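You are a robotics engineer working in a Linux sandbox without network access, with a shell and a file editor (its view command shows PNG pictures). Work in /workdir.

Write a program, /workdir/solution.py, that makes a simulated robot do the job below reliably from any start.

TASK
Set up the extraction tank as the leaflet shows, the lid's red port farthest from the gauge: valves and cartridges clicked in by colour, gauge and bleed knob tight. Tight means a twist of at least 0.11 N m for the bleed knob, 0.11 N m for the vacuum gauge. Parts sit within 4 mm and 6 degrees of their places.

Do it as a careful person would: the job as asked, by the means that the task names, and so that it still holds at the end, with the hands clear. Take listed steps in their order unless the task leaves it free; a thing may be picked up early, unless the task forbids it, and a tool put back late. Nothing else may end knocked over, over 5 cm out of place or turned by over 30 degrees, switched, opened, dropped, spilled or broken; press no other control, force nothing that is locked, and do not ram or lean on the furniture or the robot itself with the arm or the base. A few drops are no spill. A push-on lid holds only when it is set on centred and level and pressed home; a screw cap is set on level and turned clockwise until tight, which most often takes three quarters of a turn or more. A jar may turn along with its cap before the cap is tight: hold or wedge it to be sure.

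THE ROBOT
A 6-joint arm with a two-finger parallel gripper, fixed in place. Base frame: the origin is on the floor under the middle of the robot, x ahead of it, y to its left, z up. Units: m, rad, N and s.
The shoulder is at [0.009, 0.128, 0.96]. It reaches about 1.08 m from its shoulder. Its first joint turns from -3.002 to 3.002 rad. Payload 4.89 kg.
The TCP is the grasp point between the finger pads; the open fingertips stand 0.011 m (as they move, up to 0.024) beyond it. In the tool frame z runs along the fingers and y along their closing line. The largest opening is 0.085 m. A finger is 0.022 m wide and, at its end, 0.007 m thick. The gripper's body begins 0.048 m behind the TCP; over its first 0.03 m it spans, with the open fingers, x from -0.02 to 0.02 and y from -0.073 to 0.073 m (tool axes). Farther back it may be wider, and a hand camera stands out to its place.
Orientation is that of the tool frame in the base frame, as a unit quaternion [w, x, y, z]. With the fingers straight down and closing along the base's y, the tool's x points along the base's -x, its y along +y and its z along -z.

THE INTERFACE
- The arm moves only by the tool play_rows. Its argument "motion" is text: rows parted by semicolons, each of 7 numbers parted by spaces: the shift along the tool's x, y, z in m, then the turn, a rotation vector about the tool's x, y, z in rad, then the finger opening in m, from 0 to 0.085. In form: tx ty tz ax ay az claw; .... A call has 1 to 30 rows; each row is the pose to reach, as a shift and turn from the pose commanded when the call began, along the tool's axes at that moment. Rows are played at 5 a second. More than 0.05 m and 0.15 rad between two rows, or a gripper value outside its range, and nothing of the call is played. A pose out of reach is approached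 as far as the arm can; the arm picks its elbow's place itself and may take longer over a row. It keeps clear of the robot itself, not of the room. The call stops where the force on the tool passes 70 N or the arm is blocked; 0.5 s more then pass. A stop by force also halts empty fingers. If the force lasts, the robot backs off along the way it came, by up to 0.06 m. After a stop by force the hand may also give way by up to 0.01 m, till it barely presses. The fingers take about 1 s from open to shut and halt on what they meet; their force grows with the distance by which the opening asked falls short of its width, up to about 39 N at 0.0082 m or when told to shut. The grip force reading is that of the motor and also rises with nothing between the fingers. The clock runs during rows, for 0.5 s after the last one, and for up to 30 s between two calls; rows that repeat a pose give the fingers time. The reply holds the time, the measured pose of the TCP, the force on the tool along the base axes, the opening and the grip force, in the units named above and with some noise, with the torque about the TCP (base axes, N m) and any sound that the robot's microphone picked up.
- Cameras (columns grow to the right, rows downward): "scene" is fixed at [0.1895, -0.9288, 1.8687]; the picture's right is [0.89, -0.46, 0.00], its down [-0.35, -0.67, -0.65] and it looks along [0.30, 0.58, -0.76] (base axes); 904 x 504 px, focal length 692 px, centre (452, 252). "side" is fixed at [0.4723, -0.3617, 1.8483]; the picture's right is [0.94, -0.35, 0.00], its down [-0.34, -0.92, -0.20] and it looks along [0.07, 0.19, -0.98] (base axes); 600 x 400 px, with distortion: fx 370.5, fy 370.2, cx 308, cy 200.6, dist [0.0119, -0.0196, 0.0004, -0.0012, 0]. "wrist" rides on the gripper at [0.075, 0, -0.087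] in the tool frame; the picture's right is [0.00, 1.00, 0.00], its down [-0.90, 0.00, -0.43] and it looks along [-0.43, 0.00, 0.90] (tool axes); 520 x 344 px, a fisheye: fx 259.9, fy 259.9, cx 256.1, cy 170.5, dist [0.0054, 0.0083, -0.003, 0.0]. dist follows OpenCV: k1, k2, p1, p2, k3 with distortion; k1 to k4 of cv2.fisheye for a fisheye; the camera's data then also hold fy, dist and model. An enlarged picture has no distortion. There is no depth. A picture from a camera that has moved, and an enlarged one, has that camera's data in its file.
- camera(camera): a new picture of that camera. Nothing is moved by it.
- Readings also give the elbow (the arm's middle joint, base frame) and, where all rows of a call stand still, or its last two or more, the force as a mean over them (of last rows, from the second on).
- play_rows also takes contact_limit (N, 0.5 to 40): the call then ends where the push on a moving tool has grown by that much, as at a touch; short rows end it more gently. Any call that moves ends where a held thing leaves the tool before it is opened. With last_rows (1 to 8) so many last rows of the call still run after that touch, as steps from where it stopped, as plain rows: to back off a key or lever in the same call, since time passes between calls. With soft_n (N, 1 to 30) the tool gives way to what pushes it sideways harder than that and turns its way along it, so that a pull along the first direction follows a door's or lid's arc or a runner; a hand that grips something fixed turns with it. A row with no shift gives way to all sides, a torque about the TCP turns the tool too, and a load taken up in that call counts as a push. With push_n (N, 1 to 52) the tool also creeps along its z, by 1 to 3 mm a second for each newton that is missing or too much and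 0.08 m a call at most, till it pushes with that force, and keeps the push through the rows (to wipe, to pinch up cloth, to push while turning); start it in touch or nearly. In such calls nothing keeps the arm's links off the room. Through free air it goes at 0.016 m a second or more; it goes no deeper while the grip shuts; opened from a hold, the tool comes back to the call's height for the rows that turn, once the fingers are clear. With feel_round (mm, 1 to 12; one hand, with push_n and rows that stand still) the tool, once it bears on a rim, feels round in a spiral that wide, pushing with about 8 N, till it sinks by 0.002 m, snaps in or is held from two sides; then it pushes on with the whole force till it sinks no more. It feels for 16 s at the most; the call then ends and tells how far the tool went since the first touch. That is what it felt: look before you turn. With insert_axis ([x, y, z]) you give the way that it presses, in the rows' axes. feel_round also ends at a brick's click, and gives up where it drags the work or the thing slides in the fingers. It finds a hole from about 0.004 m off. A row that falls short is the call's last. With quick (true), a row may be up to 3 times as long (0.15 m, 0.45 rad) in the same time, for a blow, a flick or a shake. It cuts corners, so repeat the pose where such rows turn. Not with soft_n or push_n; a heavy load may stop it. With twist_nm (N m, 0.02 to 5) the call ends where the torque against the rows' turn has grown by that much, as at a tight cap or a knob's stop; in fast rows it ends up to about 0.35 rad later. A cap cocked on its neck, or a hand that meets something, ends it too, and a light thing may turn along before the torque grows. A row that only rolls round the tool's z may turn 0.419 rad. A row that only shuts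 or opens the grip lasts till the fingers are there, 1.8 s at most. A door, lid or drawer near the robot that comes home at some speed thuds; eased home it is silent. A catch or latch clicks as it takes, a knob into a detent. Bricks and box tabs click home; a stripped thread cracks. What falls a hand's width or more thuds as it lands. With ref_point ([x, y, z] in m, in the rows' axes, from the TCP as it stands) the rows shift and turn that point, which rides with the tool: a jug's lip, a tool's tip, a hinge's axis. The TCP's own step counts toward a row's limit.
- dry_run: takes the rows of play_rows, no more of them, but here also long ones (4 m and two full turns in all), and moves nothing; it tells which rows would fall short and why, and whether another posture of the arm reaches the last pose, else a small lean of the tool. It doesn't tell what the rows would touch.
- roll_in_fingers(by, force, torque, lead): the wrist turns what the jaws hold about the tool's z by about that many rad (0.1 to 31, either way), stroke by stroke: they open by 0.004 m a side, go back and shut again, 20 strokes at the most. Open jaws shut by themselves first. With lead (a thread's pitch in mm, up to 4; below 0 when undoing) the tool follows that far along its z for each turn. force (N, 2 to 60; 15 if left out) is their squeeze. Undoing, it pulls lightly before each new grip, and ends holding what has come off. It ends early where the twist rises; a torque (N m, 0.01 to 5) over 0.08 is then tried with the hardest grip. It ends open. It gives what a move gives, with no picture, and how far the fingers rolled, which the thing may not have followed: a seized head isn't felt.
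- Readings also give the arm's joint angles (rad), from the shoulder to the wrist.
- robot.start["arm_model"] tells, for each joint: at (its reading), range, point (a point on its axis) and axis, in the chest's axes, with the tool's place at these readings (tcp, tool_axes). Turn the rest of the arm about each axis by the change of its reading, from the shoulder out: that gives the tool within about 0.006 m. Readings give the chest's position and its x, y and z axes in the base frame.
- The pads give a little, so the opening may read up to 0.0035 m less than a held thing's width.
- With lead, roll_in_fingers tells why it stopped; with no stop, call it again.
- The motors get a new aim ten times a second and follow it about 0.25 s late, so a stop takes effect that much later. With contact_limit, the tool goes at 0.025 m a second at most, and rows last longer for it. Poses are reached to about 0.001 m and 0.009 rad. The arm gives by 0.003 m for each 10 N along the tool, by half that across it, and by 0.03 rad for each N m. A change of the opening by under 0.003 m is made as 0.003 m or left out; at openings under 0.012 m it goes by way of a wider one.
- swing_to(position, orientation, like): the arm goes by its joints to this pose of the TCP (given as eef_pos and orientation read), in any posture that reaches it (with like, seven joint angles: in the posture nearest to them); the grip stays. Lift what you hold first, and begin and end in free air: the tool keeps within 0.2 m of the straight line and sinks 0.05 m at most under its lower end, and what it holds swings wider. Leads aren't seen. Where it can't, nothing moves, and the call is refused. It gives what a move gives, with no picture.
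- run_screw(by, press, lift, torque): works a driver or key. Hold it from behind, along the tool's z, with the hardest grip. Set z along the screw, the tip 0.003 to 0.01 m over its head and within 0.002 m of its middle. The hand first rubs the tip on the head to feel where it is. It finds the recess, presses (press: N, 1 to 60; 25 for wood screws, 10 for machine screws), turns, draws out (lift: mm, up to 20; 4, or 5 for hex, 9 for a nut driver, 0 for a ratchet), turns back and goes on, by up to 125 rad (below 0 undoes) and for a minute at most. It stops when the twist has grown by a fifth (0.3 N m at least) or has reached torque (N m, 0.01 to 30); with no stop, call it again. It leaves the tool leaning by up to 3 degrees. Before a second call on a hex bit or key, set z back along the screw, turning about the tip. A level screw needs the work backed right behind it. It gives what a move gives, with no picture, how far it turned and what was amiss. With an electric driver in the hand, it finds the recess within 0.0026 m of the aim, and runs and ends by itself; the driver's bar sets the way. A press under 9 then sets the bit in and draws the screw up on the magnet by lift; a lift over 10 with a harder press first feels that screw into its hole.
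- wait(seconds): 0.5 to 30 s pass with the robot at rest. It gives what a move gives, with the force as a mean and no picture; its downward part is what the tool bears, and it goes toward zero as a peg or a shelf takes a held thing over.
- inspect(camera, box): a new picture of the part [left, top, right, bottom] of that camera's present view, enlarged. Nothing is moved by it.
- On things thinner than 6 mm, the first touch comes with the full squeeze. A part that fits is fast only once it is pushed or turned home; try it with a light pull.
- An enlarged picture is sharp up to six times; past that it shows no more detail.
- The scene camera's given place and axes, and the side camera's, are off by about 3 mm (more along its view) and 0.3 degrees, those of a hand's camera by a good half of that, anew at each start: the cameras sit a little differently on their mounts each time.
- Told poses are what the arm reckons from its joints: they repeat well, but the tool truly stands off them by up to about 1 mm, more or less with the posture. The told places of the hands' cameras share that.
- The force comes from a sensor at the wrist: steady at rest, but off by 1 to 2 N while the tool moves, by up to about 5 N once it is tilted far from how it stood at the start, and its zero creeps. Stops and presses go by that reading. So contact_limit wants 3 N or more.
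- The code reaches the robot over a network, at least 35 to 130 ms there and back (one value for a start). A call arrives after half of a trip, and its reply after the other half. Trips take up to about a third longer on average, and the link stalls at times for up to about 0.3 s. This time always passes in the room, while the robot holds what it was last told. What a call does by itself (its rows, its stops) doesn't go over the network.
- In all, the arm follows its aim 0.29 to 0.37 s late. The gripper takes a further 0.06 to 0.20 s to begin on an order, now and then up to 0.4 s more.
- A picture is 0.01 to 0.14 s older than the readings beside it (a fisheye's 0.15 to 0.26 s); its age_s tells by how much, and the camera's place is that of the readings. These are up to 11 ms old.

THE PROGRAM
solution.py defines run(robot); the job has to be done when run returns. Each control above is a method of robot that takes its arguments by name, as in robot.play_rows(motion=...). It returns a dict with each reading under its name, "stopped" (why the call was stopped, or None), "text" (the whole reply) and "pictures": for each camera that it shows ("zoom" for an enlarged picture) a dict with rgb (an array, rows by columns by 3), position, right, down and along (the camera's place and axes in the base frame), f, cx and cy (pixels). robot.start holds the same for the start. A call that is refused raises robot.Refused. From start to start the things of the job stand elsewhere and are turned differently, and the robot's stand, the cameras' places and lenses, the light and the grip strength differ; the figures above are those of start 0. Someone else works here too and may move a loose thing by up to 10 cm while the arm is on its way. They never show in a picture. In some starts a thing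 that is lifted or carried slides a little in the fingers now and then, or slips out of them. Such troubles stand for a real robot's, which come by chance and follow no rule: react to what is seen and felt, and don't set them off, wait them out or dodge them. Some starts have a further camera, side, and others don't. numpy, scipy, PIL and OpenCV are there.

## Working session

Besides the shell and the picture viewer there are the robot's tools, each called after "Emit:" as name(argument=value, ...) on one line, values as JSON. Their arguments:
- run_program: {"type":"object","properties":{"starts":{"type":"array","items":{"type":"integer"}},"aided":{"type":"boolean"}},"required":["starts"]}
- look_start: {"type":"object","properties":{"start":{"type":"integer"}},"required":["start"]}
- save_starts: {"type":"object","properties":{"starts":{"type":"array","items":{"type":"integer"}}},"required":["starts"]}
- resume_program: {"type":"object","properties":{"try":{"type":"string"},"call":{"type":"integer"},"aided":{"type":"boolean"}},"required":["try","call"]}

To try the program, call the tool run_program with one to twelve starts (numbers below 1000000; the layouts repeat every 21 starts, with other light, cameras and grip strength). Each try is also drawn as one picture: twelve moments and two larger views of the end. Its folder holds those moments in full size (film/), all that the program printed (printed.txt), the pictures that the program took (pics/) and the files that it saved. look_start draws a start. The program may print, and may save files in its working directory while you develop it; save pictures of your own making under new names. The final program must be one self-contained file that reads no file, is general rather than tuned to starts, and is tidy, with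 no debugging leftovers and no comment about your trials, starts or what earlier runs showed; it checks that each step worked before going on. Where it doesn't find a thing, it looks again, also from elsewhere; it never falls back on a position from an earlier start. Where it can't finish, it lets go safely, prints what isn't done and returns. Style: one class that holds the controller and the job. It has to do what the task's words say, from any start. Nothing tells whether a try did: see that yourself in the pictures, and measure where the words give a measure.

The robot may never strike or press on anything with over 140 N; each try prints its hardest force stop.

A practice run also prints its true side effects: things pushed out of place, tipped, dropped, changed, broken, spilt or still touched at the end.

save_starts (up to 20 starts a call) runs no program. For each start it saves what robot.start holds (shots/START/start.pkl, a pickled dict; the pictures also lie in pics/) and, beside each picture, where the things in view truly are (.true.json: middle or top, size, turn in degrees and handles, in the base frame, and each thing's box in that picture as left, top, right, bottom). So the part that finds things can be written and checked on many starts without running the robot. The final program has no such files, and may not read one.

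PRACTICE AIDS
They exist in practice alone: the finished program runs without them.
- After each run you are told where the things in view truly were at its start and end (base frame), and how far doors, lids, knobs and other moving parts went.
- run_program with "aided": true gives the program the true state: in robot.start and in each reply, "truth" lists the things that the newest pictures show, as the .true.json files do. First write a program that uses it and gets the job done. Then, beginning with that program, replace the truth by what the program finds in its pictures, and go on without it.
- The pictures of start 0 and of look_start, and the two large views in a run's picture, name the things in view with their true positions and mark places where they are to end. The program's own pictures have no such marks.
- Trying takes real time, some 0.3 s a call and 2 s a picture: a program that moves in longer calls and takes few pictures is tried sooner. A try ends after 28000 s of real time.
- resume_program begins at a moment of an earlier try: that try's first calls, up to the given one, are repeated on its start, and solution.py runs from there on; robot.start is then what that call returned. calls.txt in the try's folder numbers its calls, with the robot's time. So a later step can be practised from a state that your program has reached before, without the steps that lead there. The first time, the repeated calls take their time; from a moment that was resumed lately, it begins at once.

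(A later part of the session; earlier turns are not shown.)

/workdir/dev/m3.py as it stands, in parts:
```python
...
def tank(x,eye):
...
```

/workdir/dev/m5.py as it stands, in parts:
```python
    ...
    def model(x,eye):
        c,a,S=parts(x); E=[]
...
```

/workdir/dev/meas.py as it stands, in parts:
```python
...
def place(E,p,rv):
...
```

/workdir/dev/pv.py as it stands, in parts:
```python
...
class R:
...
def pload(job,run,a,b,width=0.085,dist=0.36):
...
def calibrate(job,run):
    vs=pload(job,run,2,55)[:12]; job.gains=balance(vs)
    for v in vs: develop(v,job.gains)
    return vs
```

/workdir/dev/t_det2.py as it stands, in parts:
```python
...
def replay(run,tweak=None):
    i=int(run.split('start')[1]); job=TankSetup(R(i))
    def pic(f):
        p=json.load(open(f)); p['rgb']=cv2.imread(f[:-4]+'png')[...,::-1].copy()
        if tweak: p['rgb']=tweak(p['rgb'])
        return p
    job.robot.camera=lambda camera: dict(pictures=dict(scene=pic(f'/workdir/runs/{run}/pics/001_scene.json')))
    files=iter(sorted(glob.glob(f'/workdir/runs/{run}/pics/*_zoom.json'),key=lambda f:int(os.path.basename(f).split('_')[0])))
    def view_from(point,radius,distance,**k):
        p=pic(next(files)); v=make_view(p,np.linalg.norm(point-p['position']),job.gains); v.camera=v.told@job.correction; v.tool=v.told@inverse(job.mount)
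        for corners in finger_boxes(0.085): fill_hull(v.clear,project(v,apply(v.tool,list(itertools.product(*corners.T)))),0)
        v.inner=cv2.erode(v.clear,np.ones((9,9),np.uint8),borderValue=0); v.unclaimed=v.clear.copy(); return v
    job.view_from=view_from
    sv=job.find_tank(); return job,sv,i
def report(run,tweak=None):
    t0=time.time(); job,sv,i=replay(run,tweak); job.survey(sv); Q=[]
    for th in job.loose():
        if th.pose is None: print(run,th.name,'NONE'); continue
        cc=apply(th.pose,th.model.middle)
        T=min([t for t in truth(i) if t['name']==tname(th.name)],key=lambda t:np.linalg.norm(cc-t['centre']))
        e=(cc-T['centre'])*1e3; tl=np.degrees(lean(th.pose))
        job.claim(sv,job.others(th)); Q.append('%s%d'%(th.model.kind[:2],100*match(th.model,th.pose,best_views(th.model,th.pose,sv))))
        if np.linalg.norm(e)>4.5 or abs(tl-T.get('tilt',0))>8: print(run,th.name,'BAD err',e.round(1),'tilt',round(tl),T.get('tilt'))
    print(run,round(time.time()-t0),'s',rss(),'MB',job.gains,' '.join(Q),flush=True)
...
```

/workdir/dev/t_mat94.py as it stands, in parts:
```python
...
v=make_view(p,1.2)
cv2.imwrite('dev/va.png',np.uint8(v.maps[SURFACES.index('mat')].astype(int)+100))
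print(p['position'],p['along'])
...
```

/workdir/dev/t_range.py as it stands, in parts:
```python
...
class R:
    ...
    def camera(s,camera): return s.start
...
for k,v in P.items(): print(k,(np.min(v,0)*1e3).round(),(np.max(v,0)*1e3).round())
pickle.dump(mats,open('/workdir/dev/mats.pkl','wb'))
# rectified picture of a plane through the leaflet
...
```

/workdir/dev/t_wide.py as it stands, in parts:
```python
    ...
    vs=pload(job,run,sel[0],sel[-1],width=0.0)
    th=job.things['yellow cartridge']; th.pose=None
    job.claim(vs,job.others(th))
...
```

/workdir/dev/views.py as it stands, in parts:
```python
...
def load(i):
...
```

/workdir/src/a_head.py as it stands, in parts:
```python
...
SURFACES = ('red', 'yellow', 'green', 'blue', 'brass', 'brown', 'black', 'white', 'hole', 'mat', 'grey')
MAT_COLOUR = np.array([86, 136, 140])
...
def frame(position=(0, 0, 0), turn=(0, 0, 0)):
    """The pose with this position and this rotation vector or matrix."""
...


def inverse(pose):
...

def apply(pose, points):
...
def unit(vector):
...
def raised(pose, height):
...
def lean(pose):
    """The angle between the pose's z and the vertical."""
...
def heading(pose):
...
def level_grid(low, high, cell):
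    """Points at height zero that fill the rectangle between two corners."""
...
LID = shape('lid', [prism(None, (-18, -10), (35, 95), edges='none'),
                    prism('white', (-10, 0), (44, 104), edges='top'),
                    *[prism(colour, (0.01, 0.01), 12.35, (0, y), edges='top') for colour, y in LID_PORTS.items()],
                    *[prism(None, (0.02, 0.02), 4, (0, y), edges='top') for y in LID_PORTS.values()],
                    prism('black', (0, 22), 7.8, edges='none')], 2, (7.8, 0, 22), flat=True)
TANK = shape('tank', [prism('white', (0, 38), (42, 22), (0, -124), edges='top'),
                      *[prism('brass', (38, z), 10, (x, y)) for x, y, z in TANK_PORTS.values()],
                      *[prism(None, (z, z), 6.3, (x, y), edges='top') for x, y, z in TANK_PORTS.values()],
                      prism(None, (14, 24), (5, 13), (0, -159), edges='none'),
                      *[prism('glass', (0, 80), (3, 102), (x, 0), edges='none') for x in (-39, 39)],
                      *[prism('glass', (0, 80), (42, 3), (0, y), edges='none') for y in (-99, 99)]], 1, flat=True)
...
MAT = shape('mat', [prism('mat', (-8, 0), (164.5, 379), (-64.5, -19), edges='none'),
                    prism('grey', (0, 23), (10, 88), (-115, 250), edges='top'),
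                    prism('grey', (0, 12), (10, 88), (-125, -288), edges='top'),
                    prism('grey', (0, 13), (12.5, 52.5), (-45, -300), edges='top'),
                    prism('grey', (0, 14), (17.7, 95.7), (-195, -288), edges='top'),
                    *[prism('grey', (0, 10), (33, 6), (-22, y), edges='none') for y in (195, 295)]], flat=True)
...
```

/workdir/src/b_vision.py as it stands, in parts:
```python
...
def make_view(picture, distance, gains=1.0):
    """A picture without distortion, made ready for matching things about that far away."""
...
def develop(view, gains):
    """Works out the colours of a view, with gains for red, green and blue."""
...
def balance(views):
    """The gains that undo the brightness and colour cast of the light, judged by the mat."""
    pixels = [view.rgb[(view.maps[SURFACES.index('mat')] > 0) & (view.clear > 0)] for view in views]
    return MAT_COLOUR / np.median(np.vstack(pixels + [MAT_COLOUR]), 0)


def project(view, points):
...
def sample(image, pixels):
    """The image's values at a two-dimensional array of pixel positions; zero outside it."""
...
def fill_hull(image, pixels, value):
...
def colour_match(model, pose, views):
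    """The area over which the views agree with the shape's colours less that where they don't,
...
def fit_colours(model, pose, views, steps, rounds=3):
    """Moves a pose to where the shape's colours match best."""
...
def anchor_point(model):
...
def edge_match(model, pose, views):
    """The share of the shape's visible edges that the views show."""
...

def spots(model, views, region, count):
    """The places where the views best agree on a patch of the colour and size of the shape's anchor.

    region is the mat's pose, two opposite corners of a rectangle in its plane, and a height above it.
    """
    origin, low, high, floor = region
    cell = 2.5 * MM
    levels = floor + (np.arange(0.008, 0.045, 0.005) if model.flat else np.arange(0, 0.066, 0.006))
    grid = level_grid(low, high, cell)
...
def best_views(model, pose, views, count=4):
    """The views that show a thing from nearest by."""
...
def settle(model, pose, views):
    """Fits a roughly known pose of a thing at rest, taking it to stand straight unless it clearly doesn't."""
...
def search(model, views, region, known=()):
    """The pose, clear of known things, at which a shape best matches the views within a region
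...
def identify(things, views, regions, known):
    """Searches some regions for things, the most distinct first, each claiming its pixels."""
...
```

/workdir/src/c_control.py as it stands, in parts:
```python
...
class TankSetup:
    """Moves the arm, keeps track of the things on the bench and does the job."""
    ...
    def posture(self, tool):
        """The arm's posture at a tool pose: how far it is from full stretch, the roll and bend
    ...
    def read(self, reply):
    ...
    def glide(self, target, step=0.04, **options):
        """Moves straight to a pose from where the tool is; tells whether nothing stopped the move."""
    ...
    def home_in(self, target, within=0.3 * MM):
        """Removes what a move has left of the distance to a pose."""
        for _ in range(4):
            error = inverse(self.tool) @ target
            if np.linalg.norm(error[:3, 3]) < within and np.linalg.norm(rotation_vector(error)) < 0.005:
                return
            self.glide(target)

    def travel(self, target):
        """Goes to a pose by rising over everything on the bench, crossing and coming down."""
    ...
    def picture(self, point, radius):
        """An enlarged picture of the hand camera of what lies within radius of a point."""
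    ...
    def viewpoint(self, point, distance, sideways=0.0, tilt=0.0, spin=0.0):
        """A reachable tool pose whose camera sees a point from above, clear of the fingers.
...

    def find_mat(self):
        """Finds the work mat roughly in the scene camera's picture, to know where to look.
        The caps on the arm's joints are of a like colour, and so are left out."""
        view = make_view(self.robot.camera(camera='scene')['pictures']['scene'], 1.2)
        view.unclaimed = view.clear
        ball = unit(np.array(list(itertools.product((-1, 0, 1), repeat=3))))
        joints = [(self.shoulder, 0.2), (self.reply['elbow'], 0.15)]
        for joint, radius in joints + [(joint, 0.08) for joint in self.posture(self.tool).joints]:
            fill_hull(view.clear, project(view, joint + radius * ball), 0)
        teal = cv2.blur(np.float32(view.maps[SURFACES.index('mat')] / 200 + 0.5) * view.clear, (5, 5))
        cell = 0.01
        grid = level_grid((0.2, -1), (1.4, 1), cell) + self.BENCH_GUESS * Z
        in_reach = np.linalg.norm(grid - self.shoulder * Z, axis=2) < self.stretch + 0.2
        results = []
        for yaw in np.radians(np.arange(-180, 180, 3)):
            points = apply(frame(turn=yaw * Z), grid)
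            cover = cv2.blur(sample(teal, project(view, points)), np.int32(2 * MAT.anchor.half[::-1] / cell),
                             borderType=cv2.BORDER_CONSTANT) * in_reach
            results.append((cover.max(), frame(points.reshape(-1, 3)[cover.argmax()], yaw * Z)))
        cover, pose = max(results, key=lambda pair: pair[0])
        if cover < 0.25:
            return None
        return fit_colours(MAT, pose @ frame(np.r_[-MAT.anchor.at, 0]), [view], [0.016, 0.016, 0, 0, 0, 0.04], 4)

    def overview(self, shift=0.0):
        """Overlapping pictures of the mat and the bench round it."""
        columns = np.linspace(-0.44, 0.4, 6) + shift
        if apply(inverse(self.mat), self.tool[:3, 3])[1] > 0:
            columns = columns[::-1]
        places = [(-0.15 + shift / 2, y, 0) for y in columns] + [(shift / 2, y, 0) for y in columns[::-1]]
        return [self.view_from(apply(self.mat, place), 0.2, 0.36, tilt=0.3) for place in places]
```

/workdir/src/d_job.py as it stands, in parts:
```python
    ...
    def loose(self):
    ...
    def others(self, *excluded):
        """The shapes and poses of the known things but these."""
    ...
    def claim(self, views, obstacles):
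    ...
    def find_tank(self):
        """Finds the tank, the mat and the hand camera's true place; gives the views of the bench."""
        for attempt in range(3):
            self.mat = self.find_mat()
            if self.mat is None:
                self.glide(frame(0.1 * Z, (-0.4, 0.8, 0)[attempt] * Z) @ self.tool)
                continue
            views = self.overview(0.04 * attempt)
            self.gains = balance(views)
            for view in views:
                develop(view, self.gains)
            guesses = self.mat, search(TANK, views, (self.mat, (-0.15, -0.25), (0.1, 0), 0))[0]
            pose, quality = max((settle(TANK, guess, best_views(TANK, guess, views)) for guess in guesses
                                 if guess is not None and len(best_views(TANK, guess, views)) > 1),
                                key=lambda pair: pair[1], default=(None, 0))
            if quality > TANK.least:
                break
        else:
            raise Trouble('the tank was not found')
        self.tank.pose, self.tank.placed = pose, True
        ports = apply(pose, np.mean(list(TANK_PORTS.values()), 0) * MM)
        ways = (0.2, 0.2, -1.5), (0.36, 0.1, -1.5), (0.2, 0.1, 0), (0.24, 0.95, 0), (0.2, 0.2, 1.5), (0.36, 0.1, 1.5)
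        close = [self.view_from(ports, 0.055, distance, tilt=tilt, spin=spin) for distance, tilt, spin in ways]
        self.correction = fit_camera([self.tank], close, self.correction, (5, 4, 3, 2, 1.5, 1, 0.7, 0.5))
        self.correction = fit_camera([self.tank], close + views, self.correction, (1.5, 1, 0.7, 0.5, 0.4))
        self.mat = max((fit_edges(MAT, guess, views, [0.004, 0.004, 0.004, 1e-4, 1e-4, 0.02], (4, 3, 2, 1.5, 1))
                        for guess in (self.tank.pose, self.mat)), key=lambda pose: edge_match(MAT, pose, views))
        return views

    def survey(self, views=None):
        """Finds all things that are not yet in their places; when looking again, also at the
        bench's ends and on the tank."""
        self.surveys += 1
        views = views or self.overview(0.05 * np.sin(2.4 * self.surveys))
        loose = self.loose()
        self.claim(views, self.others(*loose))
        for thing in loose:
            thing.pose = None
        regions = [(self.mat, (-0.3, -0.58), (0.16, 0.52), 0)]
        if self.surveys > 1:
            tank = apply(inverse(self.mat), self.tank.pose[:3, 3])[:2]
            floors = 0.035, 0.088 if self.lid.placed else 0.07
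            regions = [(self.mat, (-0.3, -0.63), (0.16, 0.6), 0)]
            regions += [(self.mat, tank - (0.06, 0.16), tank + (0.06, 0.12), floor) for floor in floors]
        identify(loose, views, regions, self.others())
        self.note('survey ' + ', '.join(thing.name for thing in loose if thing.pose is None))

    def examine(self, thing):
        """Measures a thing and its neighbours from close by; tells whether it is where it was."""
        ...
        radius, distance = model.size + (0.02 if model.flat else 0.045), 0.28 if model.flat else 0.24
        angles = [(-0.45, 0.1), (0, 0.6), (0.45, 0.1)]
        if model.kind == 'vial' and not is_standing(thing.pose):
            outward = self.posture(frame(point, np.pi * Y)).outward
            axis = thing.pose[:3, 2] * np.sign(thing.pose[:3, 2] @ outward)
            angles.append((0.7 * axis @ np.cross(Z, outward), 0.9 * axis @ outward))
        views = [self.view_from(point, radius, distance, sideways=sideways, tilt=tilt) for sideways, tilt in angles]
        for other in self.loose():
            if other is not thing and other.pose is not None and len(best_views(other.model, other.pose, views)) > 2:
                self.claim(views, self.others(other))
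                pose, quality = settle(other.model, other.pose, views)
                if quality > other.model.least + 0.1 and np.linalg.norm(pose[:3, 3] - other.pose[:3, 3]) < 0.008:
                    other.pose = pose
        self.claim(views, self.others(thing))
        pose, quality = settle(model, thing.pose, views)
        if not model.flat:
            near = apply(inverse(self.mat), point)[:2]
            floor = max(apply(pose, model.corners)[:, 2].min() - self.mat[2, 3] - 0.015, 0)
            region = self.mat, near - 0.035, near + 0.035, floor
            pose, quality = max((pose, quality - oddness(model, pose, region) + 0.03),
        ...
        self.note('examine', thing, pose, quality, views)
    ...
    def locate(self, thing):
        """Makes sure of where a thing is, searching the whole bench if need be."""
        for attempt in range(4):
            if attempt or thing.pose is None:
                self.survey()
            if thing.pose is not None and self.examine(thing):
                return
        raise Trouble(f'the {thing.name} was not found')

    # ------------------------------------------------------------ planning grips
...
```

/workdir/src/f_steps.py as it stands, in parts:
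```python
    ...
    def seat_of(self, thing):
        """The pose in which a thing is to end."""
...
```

```bash
cd /workdir; cat > dev/t_cast.py <<'EOF'
exec(open('/workdir/dev/pv.py').read())
TRUE={}
for r in sorted(glob.glob('/workdir/runs/02[6-9]_*')):
    c=sorted(glob.glob(r+'/cp*.state'))
    if c: TRUE[int(r.split('start')[1])%21]=pickle.load(open(c[0],'rb'))['mat']
pickle.dump(TRUE,open('dev/mats.pkl','wb')); print(sorted(TRUE))
def hsv(c): return cv2.cvtColor(np.float32(np.reshape(c,(1,1,3))/255),cv2.COLOR_RGB2HSV).ravel()
rows=[]
for d in sorted(glob.glob('shots/*/start.pkl'),key=lambda d:int(d.split('/')[1])):
    i=int(d.split('/')[1])
    if i%21 not in TRUE: continue
    st=pickle.load(open(d,'rb')); s=st['pictures']['scene']; v=make_view(s,1.2)
    pts=apply(TRUE[i%21],level_grid((-0.22,-0.39),(0.09,0.35),0.01))
    px=sample(s['rgb'],project(v,pts)).reshape(-1,3).astype(float)
    mat=np.median(px[(px[:,1]>1.12*px[:,0])&(px[:,2]>1.08*px[:,0])],0)
    al=s['rgb'].reshape(-1,3)[::7].astype(float); pale=np.median(al,0)
    rows.append((*hsv(mat),*hsv(mat*pale.mean()/pale)[:2],*(pale/pale[1])[::2]))
    if i<21: print(i,apply(inverse(TRUE[i]),st['eef_pos']).round(2),np.round(st['eef_pos'],2),round(np.degrees(heading(TRUE[i]))),end=' | ')
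rows=np.array(rows); print(len(rows)); print(np.percentile(rows,[0,5,25,50,75,95,100],axis=0).round(2))
rows=[]
for run in sorted(glob.glob('runs/03[234]_*')+glob.glob('runs/02[89]_*')):
    fs=sorted(glob.glob(run+'/pics/*_zoom.png'),key=lambda f:int(os.path.basename(f).split('_')[0]))[:12]
    if not fs: continue
    px=np.vstack([cv2.imread(f)[::4,::4,::-1].reshape(-1,3) for f in fs]).astype(float)
    m=(px[:,1]>1.15*px[:,0])&(px[:,2]>1.1*px[:,0])&(px[:,2]<1.3*px[:,1])
    mat=np.median(px[m],0); rows.append((*hsv(mat),m.mean()))
rows=np.array(rows); print('wrist',len(rows)); print(np.percentile(rows,[0,5,25,50,75,95,100],axis=0).round(2))
EOF
python3 dev/t_cast.py; sed -n 295,445p src/b_vision.py
```

```text
[0, 1, 2, 3, 4, 5, 6, 7, 8, 9, 10, 11, 12, 13, 14, 15, 16, 17, 18, 19]
0 [-0.29  0.47  0.26] [0.51 0.32 1.01] 0 | 1 [-0.4  -0.35  0.26] [ 0.44 -0.2   1.01] 0 | 2 [-0.24 -0.04  0.35] [ 0.55 -0.09  1.1 ] 0 | 3 [-0.29  0.3   0.32] [0.45 0.35 1.07] 0 | 4 [-0.34  0.23  0.29] [0.45 0.28 1.04] 0 | 5 [-0.25  0.13  0.32] [0.59 0.18 1.07] 0 | 6 [-0.35  0.25  0.31] [0.44 0.45 1.06] 0 | 7 [-0.48  0.19  0.26] [0.36 0.34 1.01] 0 | 8 [-0.42  0.25  0.31] [0.42 0.35 1.06] 0 | 9 [-0.26  0.24  0.36] [0.54 0.34 1.11] 0 | 10 [-0.25 -0.05  0.33] [0.54 0.15 1.08] 0 | 11 [-0.29  0.05  0.27] [0.55 0.1  1.01] 0 | 12 [-0.38 -0.16  0.37] [ 0.22 -0.44  1.12] -45 | 13 [-0.34  0.4   0.3 ] [0.5  0.3  1.05] 0 | 14 [-0.28 -0.31  0.29] [ 0.39 -0.4   1.04] -45 | 15 [-0.42 -0.18  0.36] [ 0.42 -0.13  1.11] 0 | 16 [-0.22  0.1   0.27] [0.63 0.15 1.02] 0 | 17 [-0.37 -0.26  0.36] [ 0.47 -0.36  1.11] 0 | 18 [-0.32  0.08  0.33] [0.42 0.18 1.08] 0 | 19 [-0.27  0.14  0.27] [0.52 0.34 1.02] 0 | 61
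[[166.5    0.26   0.5  186.25   0.31   0.91   0.89]
 [173.85   0.29   0.51 187.03   0.35   0.93   0.9 ]
 [178.97   0.34   0.58 187.87   0.37   0.96   0.93]
 [183.1    0.37   0.63 188.93   0.39   1.     0.96]
 [186.89   0.4    0.69 190.21   0.4    1.03   0.98]
 [191.43   0.44   0.82 192.23   0.42   1.09   1.03]
 [195.96   0.46   0.91 194.99   0.43   1.1    1.05]]
wrist 47
[[170.67   0.17   0.07   0.  ]
 [173.86   0.3    0.44   0.3 ]
 [180.     0.34   0.51   0.33]
 [184.07   0.37   0.58   0.33]
 [187.71   0.4    0.63   0.34]
 [192.3    0.44   0.72   0.36]
 [195.79   0.46   0.86   0.36]]
        images.append(np.dstack([image, view.unclaimed.astype(np.float32)]))
    volume = []
    for level in levels:
        points = apply(origin, grid + level * Z)
        seen = sum(sample(image, project(view, points)) for view, image in zip(views, images))
        volume.append(cv2.filter2D(seen[..., 0] / np.maximum(seen[..., 1] + 0.2, 2), -1, kernel / kernel.sum()))
    volume = np.array(volume)
    places = []
    while len(places) < count and volume.max() > 0.12:
        k, i, j = np.unravel_index(volume.argmax(), volume.shape)
        places.append(apply(origin, grid[i, j] + levels[k] * Z))
        volume[:, np.linalg.norm(grid - grid[i, j], axis=2) < 1.2 * model.anchor.radius + 6 * MM] = 0
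    return places


def guesses_at(model, place):
    """The poses, coarsely, in which a thing may be when its anchor was spotted at a place."""
    if model.flat:
        return [frame(place, angle * Z) @ frame(-anchor_point(model)) for angle in np.radians(np.arange(0, 360, 7.5))]
    turns = [frame(turn=angle * Z) @ frame(turn=tip * Y)
             for tip, step in ((np.pi / 2, 22.5), (np.pi / 4, 45)) for angle in np.radians(np.arange(0, 360, step))]
    poses = [frame(place) @ turn @ frame(-anchor_point(model)) for turn in turns + [frame(), frame(turn=np.pi * Y)]]
    return poses + [raised(pose, share * (model.anchor.low - model.anchor.high))
                    for pose in poses[-2:] for share in (0.25, 0.5)]


def is_standing(pose):
    return abs(pose[2, 2]) > np.cos(0.35)


def stood_up(model, pose):
    """A thing's pose with its z set exactly vertical."""
    turn = frame(turn=heading(pose) * Z) @ frame(turn=np.pi * X * (pose[2, 2] < 0))
    return frame(apply(pose, anchor_point(model))) @ turn @ frame(-anchor_point(model))


def best_views(model, pose, views, count=4):
    """The views that show a thing from nearest by."""
    showing = [view for view in views if share_in_view(view, model, pose) > 0.6]
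    return sorted(showing, key=lambda view: np.linalg.norm(view.camera[:3, 3] - pose[:3, 3]))[:count]


def match(model, pose, views):
    """How well the views show a shape at a pose, from 0 to 1."""
    return (max(colour_match(model, pose, views)[1], 0) + edge_match(model, pose, views)) / 2


def fit(model, pose, views, may_tilt):
    """Fits a pose by colours and then by edges; gives it with how well it matches."""
    tilt = 0.16 * may_tilt + 1e-4
    if model.flat:
        steps, spread = [3 * MM, 3 * MM, 4 * MM, 0.08 * may_tilt, 0, 0.04], [0.01, 0.01, 0.01, tilt, tilt, 0.1]
    else:
        steps, spread = [2.5 * MM, 2.5 * MM, 3 * MM, *[0.16 * may_tilt] * 2, 0], [0.003, 0.003, 0.003, tilt, tilt, 1e-4]
    pose = fit_colours(model, pose, views, steps)
    pose = fit_edges(model, pose, views, spread, (5, 4, 3, 3, 2, 2) if model.flat else (3, 2.5))
    pose = fit_edges(model, pose, views, spread)
    return pose, match(model, pose, views)


def settle(model, pose, views):
    """Fits a roughly known pose of a thing at rest, taking it to stand straight unless it clearly doesn't."""
    if not is_standing(pose):
        leaning = fit(model, pose, views, True)
        if not is_standing(leaning[0]):
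            return leaning
        pose = leaning[0]
    straight = fit(model, stood_up(model, pose), views, False)
    if model.kind == 'tank':
        return straight
    leaning = fit(model, pose if model.flat else straight[0], views, True)
    return leaning if leaning[1] > straight[1] + 0.05 else straight


def fit_held(model, pose, views):
    """Fits the pose of a thing that may have slid in the fingers, which close along its y if it is round."""
    if model.flat:
        return fit_edges(model, pose, views, [0.002, 0.002, 0.002, 0.05, 0.05, 0.05], (3, 2, 1.2, 0.8, 0.5, 0.3))
    fits = [fit_edges(model, pose @ frame((x * MM, 0, z * MM)), views, [7e-4, 2e-4, 8e-4, 0.003, 0.01, 1e-4],
                      (1.5, 1, 0.6, 0.4)) for x in (0, -2.5, 2.5) for z in (0, -4, 4)]
    return max(fits, key=lambda guess: match(model, guess, views)
               - 25 * np.linalg.norm(apply(guess, model.middle) - apply(pose, model.middle)))


def mouth_up(pose, views):
    """A vial's pose, or else the vial end for end, whichever puts its mouth where the views show a lip."""
    def evidence(guess):
        facing = [view for view in views
                  if unit(apply(inverse(guess), view.camera[:3, 3]) - VIAL_MOUTH.middle)[2] > 0.4]
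        return edge_match(VIAL_MOUTH, guess, facing) - (0.2 if is_standing(guess) else 0.3) if facing else 0.0

    poses = [settle(VIAL, nudged(pose, np.r_[0, 0, 0, turn * X], VIAL.middle), views)[0] for turn in (0, np.pi)]
    log('mouth', [round(float(evidence(p)), 2) for p in poses])
    return max(poses, key=evidence)


def oddness(model, pose, region):
    """How much a pose speaks against itself: upside down, aslant, floating, or sunk into the bench or a stand."""
    mat, _, _, floor = region
    local = inverse(mat) @ pose
    corners, body = apply(local, model.corners), apply(local, model.anchor.corners)
    on_bench = np.min(corners[:, 2] - MAT.anchor.low * (outline_distance(MAT.anchor, corners) > -0.004))
    on_stand = 0 if is_standing(pose) else min(prism_distance(stand, body).min() for stand in MAT.prisms[1:])
    return (0.12 * (pose[2, 2] < -0.94) + 0.06 * (0.5 < abs(pose[2, 2]) < 0.94) + 0.2 * ramp(on_stand, -0.002, -0.006)
            + 0.3 * ramp(on_bench, -0.003, -0.012) + 0.3 * ramp(corners[:, 2].min() - floor, 0.016, 0.04))


def search(model, views, region, known=()):
    """The pose, clear of known things, at which a shape best matches the views within a region
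    of the bench, and how well it does."""
    places = spots(model, views, region, {'holder': 20, 'gauge': 12}.get(model.kind, 7))
    guesses = []
    for place in places:
        near = sorted(views, key=lambda view: np.linalg.norm(view.camera[:3, 3] - place))
        near = [view for view in near if sample(view.clear, project(view, place)[None, None])[0, 0]][:4]
        scored = sorted(((colour_match(model, pose, near)[0] / max(len(near), 2), pose)
                         for pose in guesses_at(model, place)), key=lambda pair: -pair[0])
        guesses += scored[:1] + [pair for pair in scored if pair[1][2, 2] > 0.99 and pair is not scored[0]][:1]

    def judged(pose):
        if len(near := best_views(model, pose, views)) < 2:
            return None, 0.0
        pose, quality = settle(model, pose, near)
        if any(overlap(model, pose, *other) for other in known):
            return None, 0.0
        return pose, quality - oddness(model, pose, region)

    guesses = sorted(guesses, key=lambda pair: -pair[0])[:24 if model.kind == 'gauge' else 7]
    results = [judged(pose) for _, pose in guesses]
    pose, quality = max([(None, 0.0)] + results, key=lambda pair: pair[1])
    if pose is None or model.flat:
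        return pose, quality
    turns = [np.pi * X] if is_standing(pose) else [pose[2, :3] * quarter * np.pi / 2 for quarter in (1, 2, 3)]
    rivals = [nudged(pose, np.r_[0, 0, 0, turn], anchor_point(model)) for turn in turns]
    doubtful = [apply(pose, anchor_point(model))] * (model.kind in ('knob', 'gauge'))
    for place in doubtful + places[:int(quality < 1.6 * model.least)]:
        rivals += [rival for rival in guesses_at(model, place)[:26] if abs(rival[2, 2]) > 0.99]
        rivals += guesses_at(model, place)[:16:2]
    return max([(pose, quality)] + [judged(rival) for rival in rivals], key=lambda pair: pair[1])


def overlap(first, first_pose, second, second_pose):
    """Whether two shapes would stand in one another."""
    def inside(model, pose, point):
        return min(prism_distance(part, apply(inverse(pose), point)) for part in model.prisms) < 3 * MM

    return (inside(first, first_pose, apply(second_pose, anchor_point(second)))
            or inside(second, second_pose, apply(first_pose, anchor_point(first))))


def identify(things, views, regions, known):
```

```bash
cd /workdir; sed -n 280,297p src/b_vision.py; cat > dev/t_102.py <<'EOF'
exec(open('/workdir/dev/t_det2.py').read().split("def report")[0])
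run='034_start102'
job,sv,i=replay(run); print(job.gains)
job.survey(sv)
for th in job.loose():
    if th.pose is None: print(th.name,'NONE')
th=job.things['yellow cartridge']; m=th.model
true=frame(np.array([0.617,-0.266,0.788])-m.middle)
job.claim(sv,job.others(th))
near=best_views(m,true,sv); pose,q=settle(m,true,near)
print('at truth',q,colour_match(m,pose,near),edge_match(m,pose,near),apply(pose,m.middle))
pl=spots(m,sv,(job.mat,(-0.3,-0.58),(0.16,0.52),0),7); print(np.round(pl,3), apply(true,anchor_point(m)))
tiles=[]
for v in best_views(m,true,sv,6):
    c=project(v,apply(true,anchor_point(m))).astype(int); 
    def crop(a): return cv2.resize(cv2.getRectSubPix(a,(90,90),(float(c[0]),float(c[1]))),(270,270),interpolation=cv2.INTER_NEAREST)
    y=np.uint8(v.maps[SURFACES.index('yellow')].astype(int)+100)
    tiles.append(np.vstack([crop(v.rgb[...,::-1].copy()),crop(cv2.cvtColor(y,cv2.COLOR_GRAY2BGR)),crop(cv2.cvtColor(v.unclaimed*200,cv2.COLOR_GRAY2BGR))]))
    px=cv2.getRectSubPix(v.rgb,(3,3),(float(c[0]),float(c[1]))).mean((0,1)); print(px.round(),cv2.cvtColor(np.float32(px*job.gains/255).reshape(1,1,3),cv2.COLOR_RGB2HSV).round(2))
cv2.imwrite('dev/va.png',np.hstack(tiles))
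EOF
python3 dev/t_102.py
```

```text
    """The places where the views best agree on a patch of the colour and size of the shape's anchor.

    region is the mat's pose, two opposite corners of a rectangle in its plane, and a height above it.
    """
    origin, low, high, floor = region
    cell = 2.5 * MM
    levels = floor + (np.arange(0.008, 0.045, 0.005) if model.flat else np.arange(0, 0.066, 0.006))
    grid = level_grid(low, high, cell)
    radii = np.hypot(*np.mgrid[-12:13, -12:13]) * cell / model.anchor.radius
    is_ring = model.kind == 'gauge'
    kernel = np.exp(-((radii - 0.85) / 0.15) ** 2 if is_ring else -2 * radii ** 2)
    images = []
    for view in views:
        image = np.float32(np.maximum(view.maps[SURFACES.index(model.anchor.colour)], 0) * view.unclaimed / 100)
        image = cv2.blur(cv2.dilate(image, np.ones((5, 5))) if is_ring else image, (3, 3))
        images.append(np.dstack([image, view.unclaimed.astype(np.float32)]))
    volume = []
    for level in levels:
[0.82 0.83 0.8 ]
at truth 0.7364337925259166 (np.float64(0.0010423240713646087), np.float64(0.6904369746470804)) 0.7824306104047526 [ 0.62 -0.27  0.79]
[[ 0.74 -0.06  0.77]
 [ 0.62 -0.27  0.79]
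 [ 0.75 -0.07  0.75]
 [ 0.6  -0.48  0.8 ]
 [ 0.76 -0.05  0.75]
 [ 0.72 -0.06  0.79]
 [ 0.6  -0.47  0.81]] [ 0.62 -0.27  0.81]
[220. 216. 217.] [[[56.87  0.04  0.71]]]
[253. 247. 246.] [[[54.33  0.05  0.81]]]
[195. 189. 172.] [[[54.93  0.14  0.63]]]
[202. 183.  55.] [[[53.42  0.74  0.65]]]
```

View /workdir/dev/va.png

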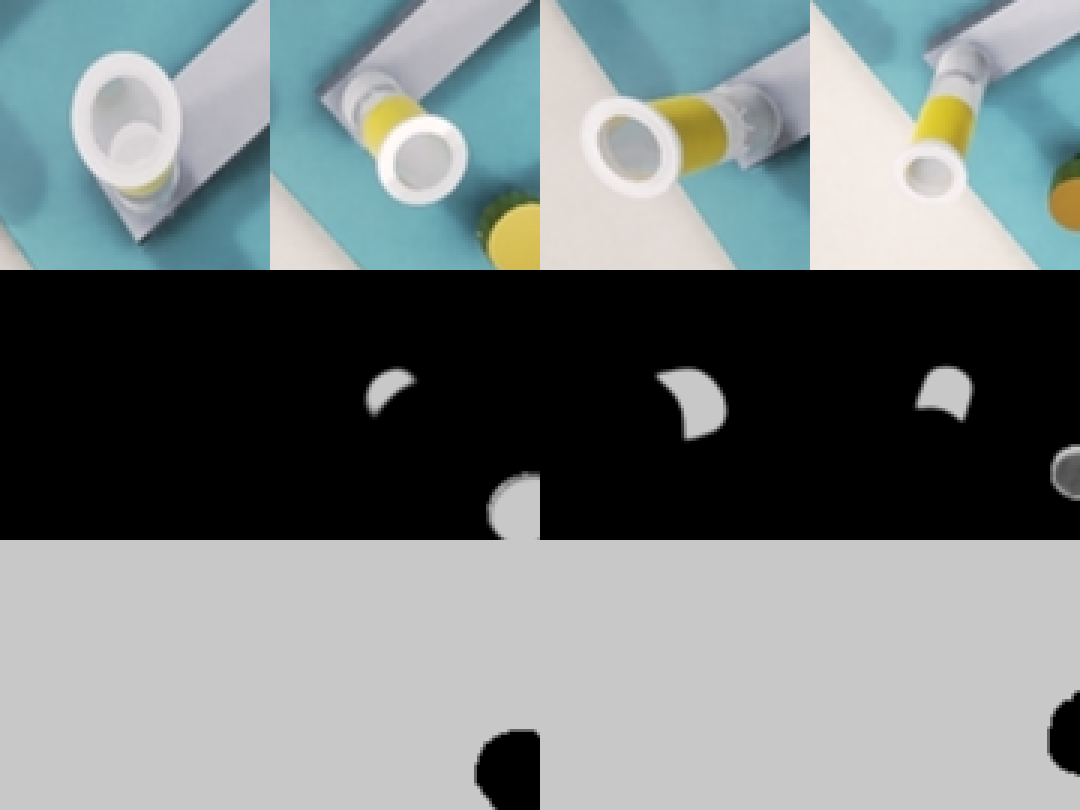

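```bash
cd /workdir; python3 - <<'EOF'
def sub(p,old,new):
    s=open(p).read(); assert s.count(old)==1,(p,old,s.count(old)); open(p,'w').write(s.replace(old,new))
sub('src/b_vision.py','''    """The poses, coarsely, in which a thing may be when its anchor was spotted at a place."""''',
'''    """The poses, coarsely, in which a thing may be when its anchor was spotted at a place. What is
    spotted of a standing thing may be its anchor's top or, under a cartridge's collar, its lower end."""''')
sub('src/b_vision.py','''    return poses + [raised(pose, share * (model.anchor.low - model.anchor.high))
                    for pose in poses[-2:] for share in (0.25, 0.5)]''',
'''    shares = (-0.25, -0.5) + (0.4, 0.8) * (model.kind == 'cartridge')
    return poses + [raised(pose, share * (model.anchor.high - model.anchor.low))
                    for pose in poses[-2:] for share in shares]''')
EOF
cat > dev/t_102b.py <<'EOF'
exec(open('/workdir/dev/t_det2.py').read().split("def report")[0])
run='034_start102'
job,sv,i=replay(run); job.survey(sv)
files=sorted(glob.glob(f'/workdir/runs/{run}/pics/*_zoom.json'),key=lambda f:int(os.path.basename(f).split('_')[0]))
nums=[int(os.path.basename(f).split('_')[0]) for f in files]
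th=job.things['yellow cartridge']
for a in (84,158,170,182,194,208,220):
    vs=pload(job,run,nums[a],nums[a+11],width=0.0)
    job.claim(vs,[(TANK,job.tank.pose),(LID,job.seat_of(job.lid))])
    pose,q=search(th.model,vs,(job.mat,(-0.3,-0.63),(0.16,0.6),0),[])
    print(a,round(q,2),None if pose is None else (apply(pose,th.model.middle).round(3),round(np.degrees(lean(pose)))))
EOF
python3 dev/t_102b.py; git -C /workdir status 2>/dev/null | head -1; cat dev/nv.py | head -8
```

```text
84 0.44 (array([0.6 , 0.52, 0.76]), 104)
158 0.72 (array([ 0.62, -0.27,  0.79]), 0)
170 0.74 (array([ 0.62, -0.27,  0.79]), 0)
182 0.77 (array([ 0.62, -0.27,  0.79]), 0)
194 0.33 (array([ 0.72, -0.03,  0.8 ]), 0)
208 0.74 (array([ 0.62, -0.27,  0.79]), 0)
220 0.72 (array([ 0.62, -0.27,  0.79]), 0)
"""load saved note pickles"""
import sys,glob,pickle,zlib
exec(''.join(open(f).read() for f in sorted(glob.glob('/workdir/src/*.py'))))
np.set_printoptions(suppress=True,precision=2,linewidth=160)
MODELS={'tank': TANK, 'lid': LID, 'vial holder': HOLDER, 'vacuum gauge': GAUGE,'bleed knob':KNOB}
MODELS.update({f'{c} cartridge': cartridge_shape(c) for c in LID_PORTS}); MODELS.update({f'{c} valve': valve_shape(c) for c in LID_PORTS})
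MODELS.update({f'vial {n}':VIAL for n in range(1,5)})
def nload(path,gains=None):
```

```bash
cd /workdir; cat > dev/t_102c.py <<'EOF'
exec(open('/workdir/dev/t_det2.py').read().split("def report")[0])
src=open('src/b_vision.py').read().replace("        places.append(apply(origin, grid[i, j] + levels[k] * Z))","        places.append(apply(origin, grid[i, j] + levels[k] * Z)); print('   spot',places[-1].round(3)*1e3,volume.max().round(2))")
exec(src)
run='034_start102'
job,sv,i=replay(run)
files=sorted(glob.glob(f'/workdir/runs/{run}/pics/*_zoom.json'),key=lambda f:int(os.path.basename(f).split('_')[0]))
nums=[int(os.path.basename(f).split('_')[0]) for f in files]
th=job.things['yellow cartridge']; m=th.model; true=frame(np.array([0.617,-0.266,0.788])-m.middle)
for a in (84,194,170):
    vs=pload(job,run,nums[a],nums[a+11],width=0.0)
    job.claim(vs,[(TANK,job.tank.pose),(LID,job.seat_of(job.lid))]+[(job.things[n].model,job.seat_of(job.things[n])) for n in ('bleed knob','vacuum gauge')])
    print(a,len(best_views(m,true,vs,9)),settle(m,true,best_views(m,true,vs))[1])
    spots(m,vs,(job.mat,(-0.3,-0.63),(0.16,0.6),0),7)
EOF
python3 dev/t_102c.py
```

```text
   spot [760. -29. 793.] 0.78
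   spot [715. -29. 793.] 0.62
   spot [740. -56. 768.] 0.51
   spot [778. -24. 768.] 0.43
   spot [730. -39. 773.] 0.37
   spot [773. -44. 773.] 0.36
   spot [793. -34. 758.] 0.22
84 5 0.7624338922936376
   spot [620. 519. 749.] 0.89
   spot [ 561. -513.  809.] 0.73
   spot [ 566. -531.  809.] 0.7
   spot [610. 506. 773.] 0.61
   spot [ 596. -531.  797.] 0.6
   spot [ 591. -516.  809.] 0.57
   spot [747. -61. 761.] 0.53
194 3 0.7246746086607837
   spot [739. -56. 773.] 0.56
   spot [ 621. -531.  809.] 0.46
   spot [ 616. -516.  809.] 0.44
   spot [ 614. -499.  809.] 0.37
   spot [ 617. -266.  797.] 0.37
   spot [752. -66. 749.] 0.35
   spot [757. -51. 749.] 0.3
170 4 0.7449135795832875
   spot [ 609. -526.  785.] 0.65
   spot [ 604. -509.  797.] 0.64
   spot [ 599. -494.  809.] 0.55
   spot [ 617. -269.  791.] 0.49
   spot [744. -64. 761.] 0.49
   spot [ 589. -531.  761.] 0.45
   spot [802. 159. 797.] 0.43
```

```bash
cd /workdir; python3 - <<'EOF'
def sub(p,old,new):
    s=open(p).read(); assert s.count(old)==1,(p,old,s.count(old)); open(p,'w').write(s.replace(old,new))
sub('src/b_vision.py','''        image = cv2.blur(cv2.dilate(image, np.ones((5, 5))) if is_ring else image, (3, 3))
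''','''        if not (model.flat or is_ring):
            image = without_broad_patches(image, int(0.04 / view.pixel) | 1)
        image = cv2.blur(cv2.dilate(image, np.ones((5, 5))) if is_ring else image, (3, 3))
''')
sub('src/b_vision.py','''def spots(model''','''def without_broad_patches(image, width):
    """An image less the patches that fill most of a square of that width, such as furniture beyond the bench."""
    square = np.ones((width, width), np.uint8)
    return image * (1 - cv2.dilate(np.uint8(cv2.blur(image, square.shape) > 0.6), square, iterations=2))


def spots(model''')
EOF
python3 dev/t_102c.py
```

```text
   spot [760. -29. 793.] 0.78
   spot [715. -29. 793.] 0.62
   spot [740. -56. 768.] 0.51
   spot [778. -24. 768.] 0.43
   spot [730. -39. 773.] 0.37
   spot [773. -44. 773.] 0.36
   spot [793. -34. 758.] 0.22
84 5 0.7624338922936376
   spot [620. 519. 749.] 0.89
   spot [610. 506. 773.] 0.61
   spot [747. -61. 761.] 0.53
   spot [ 617. -266.  797.] 0.48
   spot [732. -56. 785.] 0.39
   spot [605. 491. 785.] 0.31
   spot [598. 476. 803.] 0.28
194 3 0.7246746086607837
   spot [739. -56. 773.] 0.56
   spot [ 617. -266.  797.] 0.37
   spot [752. -66. 749.] 0.35
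   spot [757. -51. 749.] 0.3
   spot [ 622. -281.  779.] 0.26
   spot [722. -54. 797.] 0.26
   spot [ 629. -296.  755.] 0.22
170 4 0.7449135795832875
   spot [ 617. -269.  791.] 0.49
   spot [744. -64. 761.] 0.49
   spot [ 586. -531.  767.] 0.43
   spot [802. 159. 797.] 0.43
   spot [790. 149. 809.] 0.41
   spot [ 581. -511.  791.] 0.41
   spot [ 601. -506.  803.] 0.37
```

```bash
cd /workdir; python3 - <<'EOF'
def sub(p,old,new):
    s=open(p).read(); assert s.count(old)==1,(p,old,s.count(old)); open(p,'w').write(s.replace(old,new))
sub('src/b_vision.py','int(0.04 / view.pixel) | 1)','int(0.06 / view.pixel) | 1)')
sub('src/b_vision.py','square.shape) > 0.6)','square.shape) > 0.7)')
sub('src/b_vision.py','''    """The gains that undo the brightness and colour cast of the light, judged by the mat."""
    pixels = [view.rgb[(view.maps[SURFACES.index('mat')] > 0) & (view.clear > 0)] for view in views]
    return MAT_COLOUR / np.median(np.vstack(pixels + [MAT_COLOUR]), 0)
''','''    """Undoes the brightness and colour cast of the light in views, judged by the mat; gives the gains."""
    pixels = np.vstack([view.rgb[view.clear > 0][::7] for view in views] + [MAT_COLOUR])
    red, green, blue = pixels.T
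    is_teal = (green > np.maximum(1.2 * red, 60)) & (blue > 1.1 * red) & (blue < 1.25 * green)
    gains = MAT_COLOUR / np.median(pixels[is_teal], 0)
    for view in views:
        develop(view, gains)
    return gains
''')
s=open('src/c_control.py').read()
a=s.index('    def find_mat(self):'); b=s.index('    def overview(')
s=s[:a]+'''    def scene_view(self):
        """The scene camera's picture without the arm's joints, whose caps are much like the mat in colour."""
        view = make_view(self.robot.camera(camera='scene')['pictures']['scene'], 1.2)
        view.unclaimed = view.clear
        ball = unit(np.array(list(itertools.product((-1, 0, 1), repeat=3))))
        joints = [(self.shoulder, 0.2), (self.reply['elbow'], 0.15)]
        for joint, radius in joints + [(joint, 0.08) for joint in self.posture(self.tool).joints]:
            fill_hull(view.clear, project(view, joint + radius * ball), 0)
        return view

    def look_around(self):
        """Wide pictures of the hand camera from high up, ahead of where the arm began and to both sides."""
        ahead = 0.75 * unit((self.robot.start['eef_pos'] - self.shoulder) * (1, 1, 0))
        views = []
        for angle in (0.4, -0.4, 0):
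            point = apply(frame(self.shoulder * (1, 1, 0) + self.BENCH_GUESS * Z, angle * Z), ahead)
            self.glide(self.viewpoint(point, 0.55, tilt=0.3))
            views.append(self.picture(point, 0.7))
        return views

    def find_mat(self, views):
        """The work mat's rough pose in the views, to know where to look; None if they don't show it."""
        balance(views)
        teals = [cv2.blur(np.float32(view.maps[SURFACES.index('mat')] / 200 + 0.5) * view.clear, (5, 5))
                 for view in views]
        cell = 0.01
        grid = level_grid((0.2, -1), (1.4, 1), cell) + self.BENCH_GUESS * Z
        in_reach = np.linalg.norm(grid - self.shoulder * Z, axis=2) < self.stretch + 0.2
        results = []
        for yaw in np.radians(np.arange(-180, 180, 3)):
            points = apply(frame(turn=yaw * Z), grid)
            seen = np.max([sample(teal, project(view, points)) for view, teal in zip(views, teals)], 0)
            cover = cv2.blur(seen, np.int32(2 * MAT.anchor.half[::-1] / cell), borderType=cv2.BORDER_CONSTANT)
            cover *= in_reach
            results.append((cover.max(), frame(points.reshape(-1, 3)[cover.argmax()], yaw * Z)))
        cover, pose = max(results, key=lambda pair: pair[0])
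        if cover < 0.25:
            return None
        return fit_colours(MAT, pose @ frame(np.r_[-MAT.anchor.at, 0]), views, [0.016, 0.016, 0, 0, 0, 0.04], 4)

'''+s[b:]
open('src/c_control.py','w').write(s)
sub('src/d_job.py','''        for attempt in range(3):
            self.mat = self.find_mat()
            if self.mat is None:
                self.glide(frame(0.1 * Z, (-0.4, 0.8, 0)[attempt] * Z) @ self.tool)
                continue
            views = self.overview(0.04 * attempt)
            self.gains = balance(views)
            for view in views:
                develop(view, self.gains)
''','''        for attempt in range(4):
            self.mat = self.find_mat(self.look_around() if attempt % 2 else [self.scene_view()])
            if self.mat is None:
                continue
            views = self.overview(0.03 * attempt)
            self.gains = balance(views)
''')
sub('src/d_job.py','''        loose = self.loose()
        self.claim(views, self.others(*loose))
        for thing in loose:
            thing.pose = None
''','''        for thing in self.loose():
            if thing.pose is not None and not self.is_still_there(thing, views, 2):
                thing.pose = None
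        missing = [thing for thing in self.loose() if thing.pose is None]
        self.claim(views, self.others())
''')
sub('src/d_job.py','''        identify(loose, views, regions, self.others())
        self.note('survey ' + ', '.join(thing.name for thing in loose if thing.pose is None))
''','''        identify(missing, views, regions, self.others())
        self.note('survey ' + ', '.join(thing.name + ' NOT' * (thing.pose is None) for thing in missing))
''')
sub('src/d_job.py','''    def survey(self''','''    def is_still_there(self, thing, views, count):
        """Whether so many views or more show a loose thing where it was; if so, its pose is brought up to date."""
        if len(near := best_views(thing.model, thing.pose, views)) < count:
            return False
        self.claim(near, self.others(thing))
        pose, quality = settle(thing.model, thing.pose, near)
        if quality < thing.model.least + 0.1 or np.linalg.norm(pose[:3, 3] - thing.pose[:3, 3]) > 0.008:
            return False
        thing.pose = pose
        return True

    def survey(self''')
sub('src/d_job.py','''            if other is not thing and other.pose is not None and len(best_views(other.model, other.pose, views)) > 2:
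                self.claim(views, self.others(other))
                pose, quality = settle(other.model, other.pose, views)
                if quality > other.model.least + 0.1 and np.linalg.norm(pose[:3, 3] - other.pose[:3, 3]) < 0.008:
                    other.pose = pose
''','''            if other is not thing and other.pose is not None:
                self.is_still_there(other, views, 3)
''')
sub('src/d_job.py','''        for attempt in range(4):
            if attempt or thing.pose is None:
                self.survey()
            if thing.pose is not None and self.examine(thing):
                return
''','''        for _ in range(4):
            if thing.pose is None:
                self.survey()
            if thing.pose is not None and self.examine(thing):
                return
            thing.pose = None
''')
sub('dev/pv.py','''job.gains=balance(vs)
    for v in vs: develop(v,job.gains)''','job.gains=balance(vs)')
EOF
cat > dev/t_mat.py <<'EOF'
"""find_mat on all saved scene pictures, also with added casts"""
exec(open('/workdir/dev/pv.py').read())
src=''.join(open(f).read() for f in sorted(glob.glob('/workdir/src/*.py'))).replace("        if cover < 0.25:","        self.cover=cover\n        if cover < 0.25:")
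exec(src)
TRUE=pickle.load(open('/workdir/dev/mats.pkl','rb'))
rng=np.random.default_rng(int(sys.argv[1])); amp=float(sys.argv[2]); covers=[]; errs=[]
for i in sorted(int(d.split('/')[1]) for d in glob.glob('shots/*/start.pkl')):
    if i%21 not in TRUE: continue
    job=TankSetup(R(i)); p=dict(job.robot.start['pictures']['scene'])
    g=1+amp*rng.choice([-1,0,1],3)*(1,0,1); p['rgb']=np.uint8(np.clip(p['rgb']*g*(1+2*amp*rng.uniform(-1,1)),0,255))
    job.robot.camera=lambda camera: dict(pictures=dict(scene=p))
    m=job.find_mat([job.scene_view()]); T=TRUE[i%21]
    e=None if m is None else inverse(T)@m
    covers.append(job.cover)
    if e is None or np.linalg.norm(e[:2,3])>0.03 or abs(heading(e))>0.06: print(i,g,'cover %.2f'%job.cover,'none' if e is None else f'{(e[:2,3]*1e3).round(0)} {np.degrees(heading(e)):.0f}','BAD',flush=True)
    else: errs.append(np.linalg.norm(e[:2,3])*1e3)
print(amp,len(covers),'cover',np.percentile(covers,[0,5,50]),'err',np.percentile(errs,[50,95,100]))
EOF
(python3 dev/t_mat.py 0 0 > dev/o1.txt 2>&1 &  python3 dev/t_mat.py 1 0.08 > dev/o2.txt 2>&1; wait); cat dev/o1.txt dev/o2.txt
```

```text
0.0 61 cover [0.46 0.53 0.57] err [ 6.44 13.11 14.38]
0.08 61 cover [0.46 0.53 0.58] err [ 6.39 13.11 14.38]
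```

```bash
cd /workdir
(python3 dev/t_det2.py 033_start{85,86,87,88,89,90,91,92,93} > dev/o1.txt 2>&1 &  python3 dev/t_det2.py 034_start{95,96,97,98,99,100,101,102,103} > dev/o2.txt 2>&1; wait); cat dev/o1.txt dev/o2.txt | cut -c1-200
```

```text
033_start85 77 s 269 MB [0.85 0.86 0.87] li81 ho82 ga72 ca74 ca56 ca79 ca79 vi41 vi35 vi34 vi33 kn64 va64 va55 va79 va79
033_start86 49 s 269 MB [0.9  0.91 0.93] li85 ho92 ga79 ca72 ca85 ca83 ca81 vi49 vi43 vi43 vi37 kn71 va68 va74 va84 va63
033_start87 47 s 276 MB [0.88 0.88 0.8 ] li84 ho94 ga74 ca79 ca67 ca81 ca80 vi37 vi31 vi36 vi36 kn65 va69 va74 va84 va64
033_start88 45 s 276 MB [1.1  1.05 0.97] li82 ho95 ga75 ca83 ca73 ca85 ca71 vi43 vi38 vi35 vi33 kn68 va68 va73 va85 va67
033_start89 47 s 280 MB [1.12 1.12 1.15] li88 ho88 ga80 ca85 ca77 ca85 ca85 vi45 vi34 vi42 vi30 kn72 va79 va84 va77 va68
033_start90 56 s 283 MB [1.01 1.05 1.08] li87 ho86 ga81 ca84 ca84 ca85 ca85 vi41 vi41 vi40 vi40 kn51 va71 va81 va82 va68
033_start91 59 s 283 MB [0.83 0.9  0.94] li86 ho91 ga80 ca75 ca66 ca83 ca82 vi46 vi40 vi40 vi40 kn62 va65 va73 va79 va79
033_start92 83 s 283 MB [0.88 0.94 1.01] li85 ho91 ga75 ca72 ca81 ca84 ca69 vi41 vi48 vi47 vi36 kn45 va63 va73 va78 va62
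033_start93 47 s 283 MB [1.05 1.11 1.15] li87 ho96 ga81 ca78 ca77 ca86 ca86 vi53 vi48 vi34 vi33 kn77 va83 va78 va85 va68
034_start95 60 s 271 MB [0.84 0.93 0.95] li81 ho83 ga80 ca85 ca76 ca86 ca78 vi50 vi44 vi40 vi36 kn52 va77 va73 va85 va62
034_start96 bleed knob BAD err [ 0.8 -1.3 -0.4] tilt 8 0
034_start96 50 s 271 MB [0.89 0.89 0.92] li85 ho91 ga78 ca79 ca67 ca80 ca83 vi42 vi36 vi35 vi29 kn71 va79 va76 va68 va69
034_start97 43 s 278 MB [0.98 1.   1.  ] li83 ho92 ga79 ca71 ca81 ca80 ca81 vi40 vi40 vi40 vi28 kn86 va70 va76 va79 va67
034_start98 44 s 278 MB [1.05 1.09 1.13] li83 ho91 ga73 ca83 ca77 ca80 ca81 vi40 vi31 vi32 vi32 kn78 va77 va81 va85 va68
034_start99 44 s 283 MB [1.01 1.01 0.98] li88 ho95 ga76 ca84 ca82 ca82 ca79 vi67 vi46 vi45 vi42 kn73 va74 va76 va83 va70
034_start100 bleed knob BAD err [ 2.8  0.1 -0.4] tilt 8 0
034_start100 51 s 286 MB [0.99 0.93 0.9 ] li85 ho86 ga77 ca84 ca68 ca83 ca71 vi55 vi42 vi39 vi34 kn83 va74 va78 va84 va79
034_start101 84 s 286 MB [1.04 1.   0.97] li85 ho91 ga53 ca84 ca77 ca84 ca85 vi44 vi42 vi40 vi39 kn71 va80 va83 va85 va74
034_start102 68 s 286 MB [0.82 0.83 0.8 ] li83 ho95 ga76 ca79 ca73 ca59 ca70 vi45 vi42 vi42 vi40 kn70 va71 va83 va84 va67
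034_start103 52 s 286 MB [1.21 1.19 1.23] li90 ho97 ga83 ca75 ca81 ca88 ca86 vi55 vi55 vi53 vi49 kn77 va72 va67 va83 va71
```

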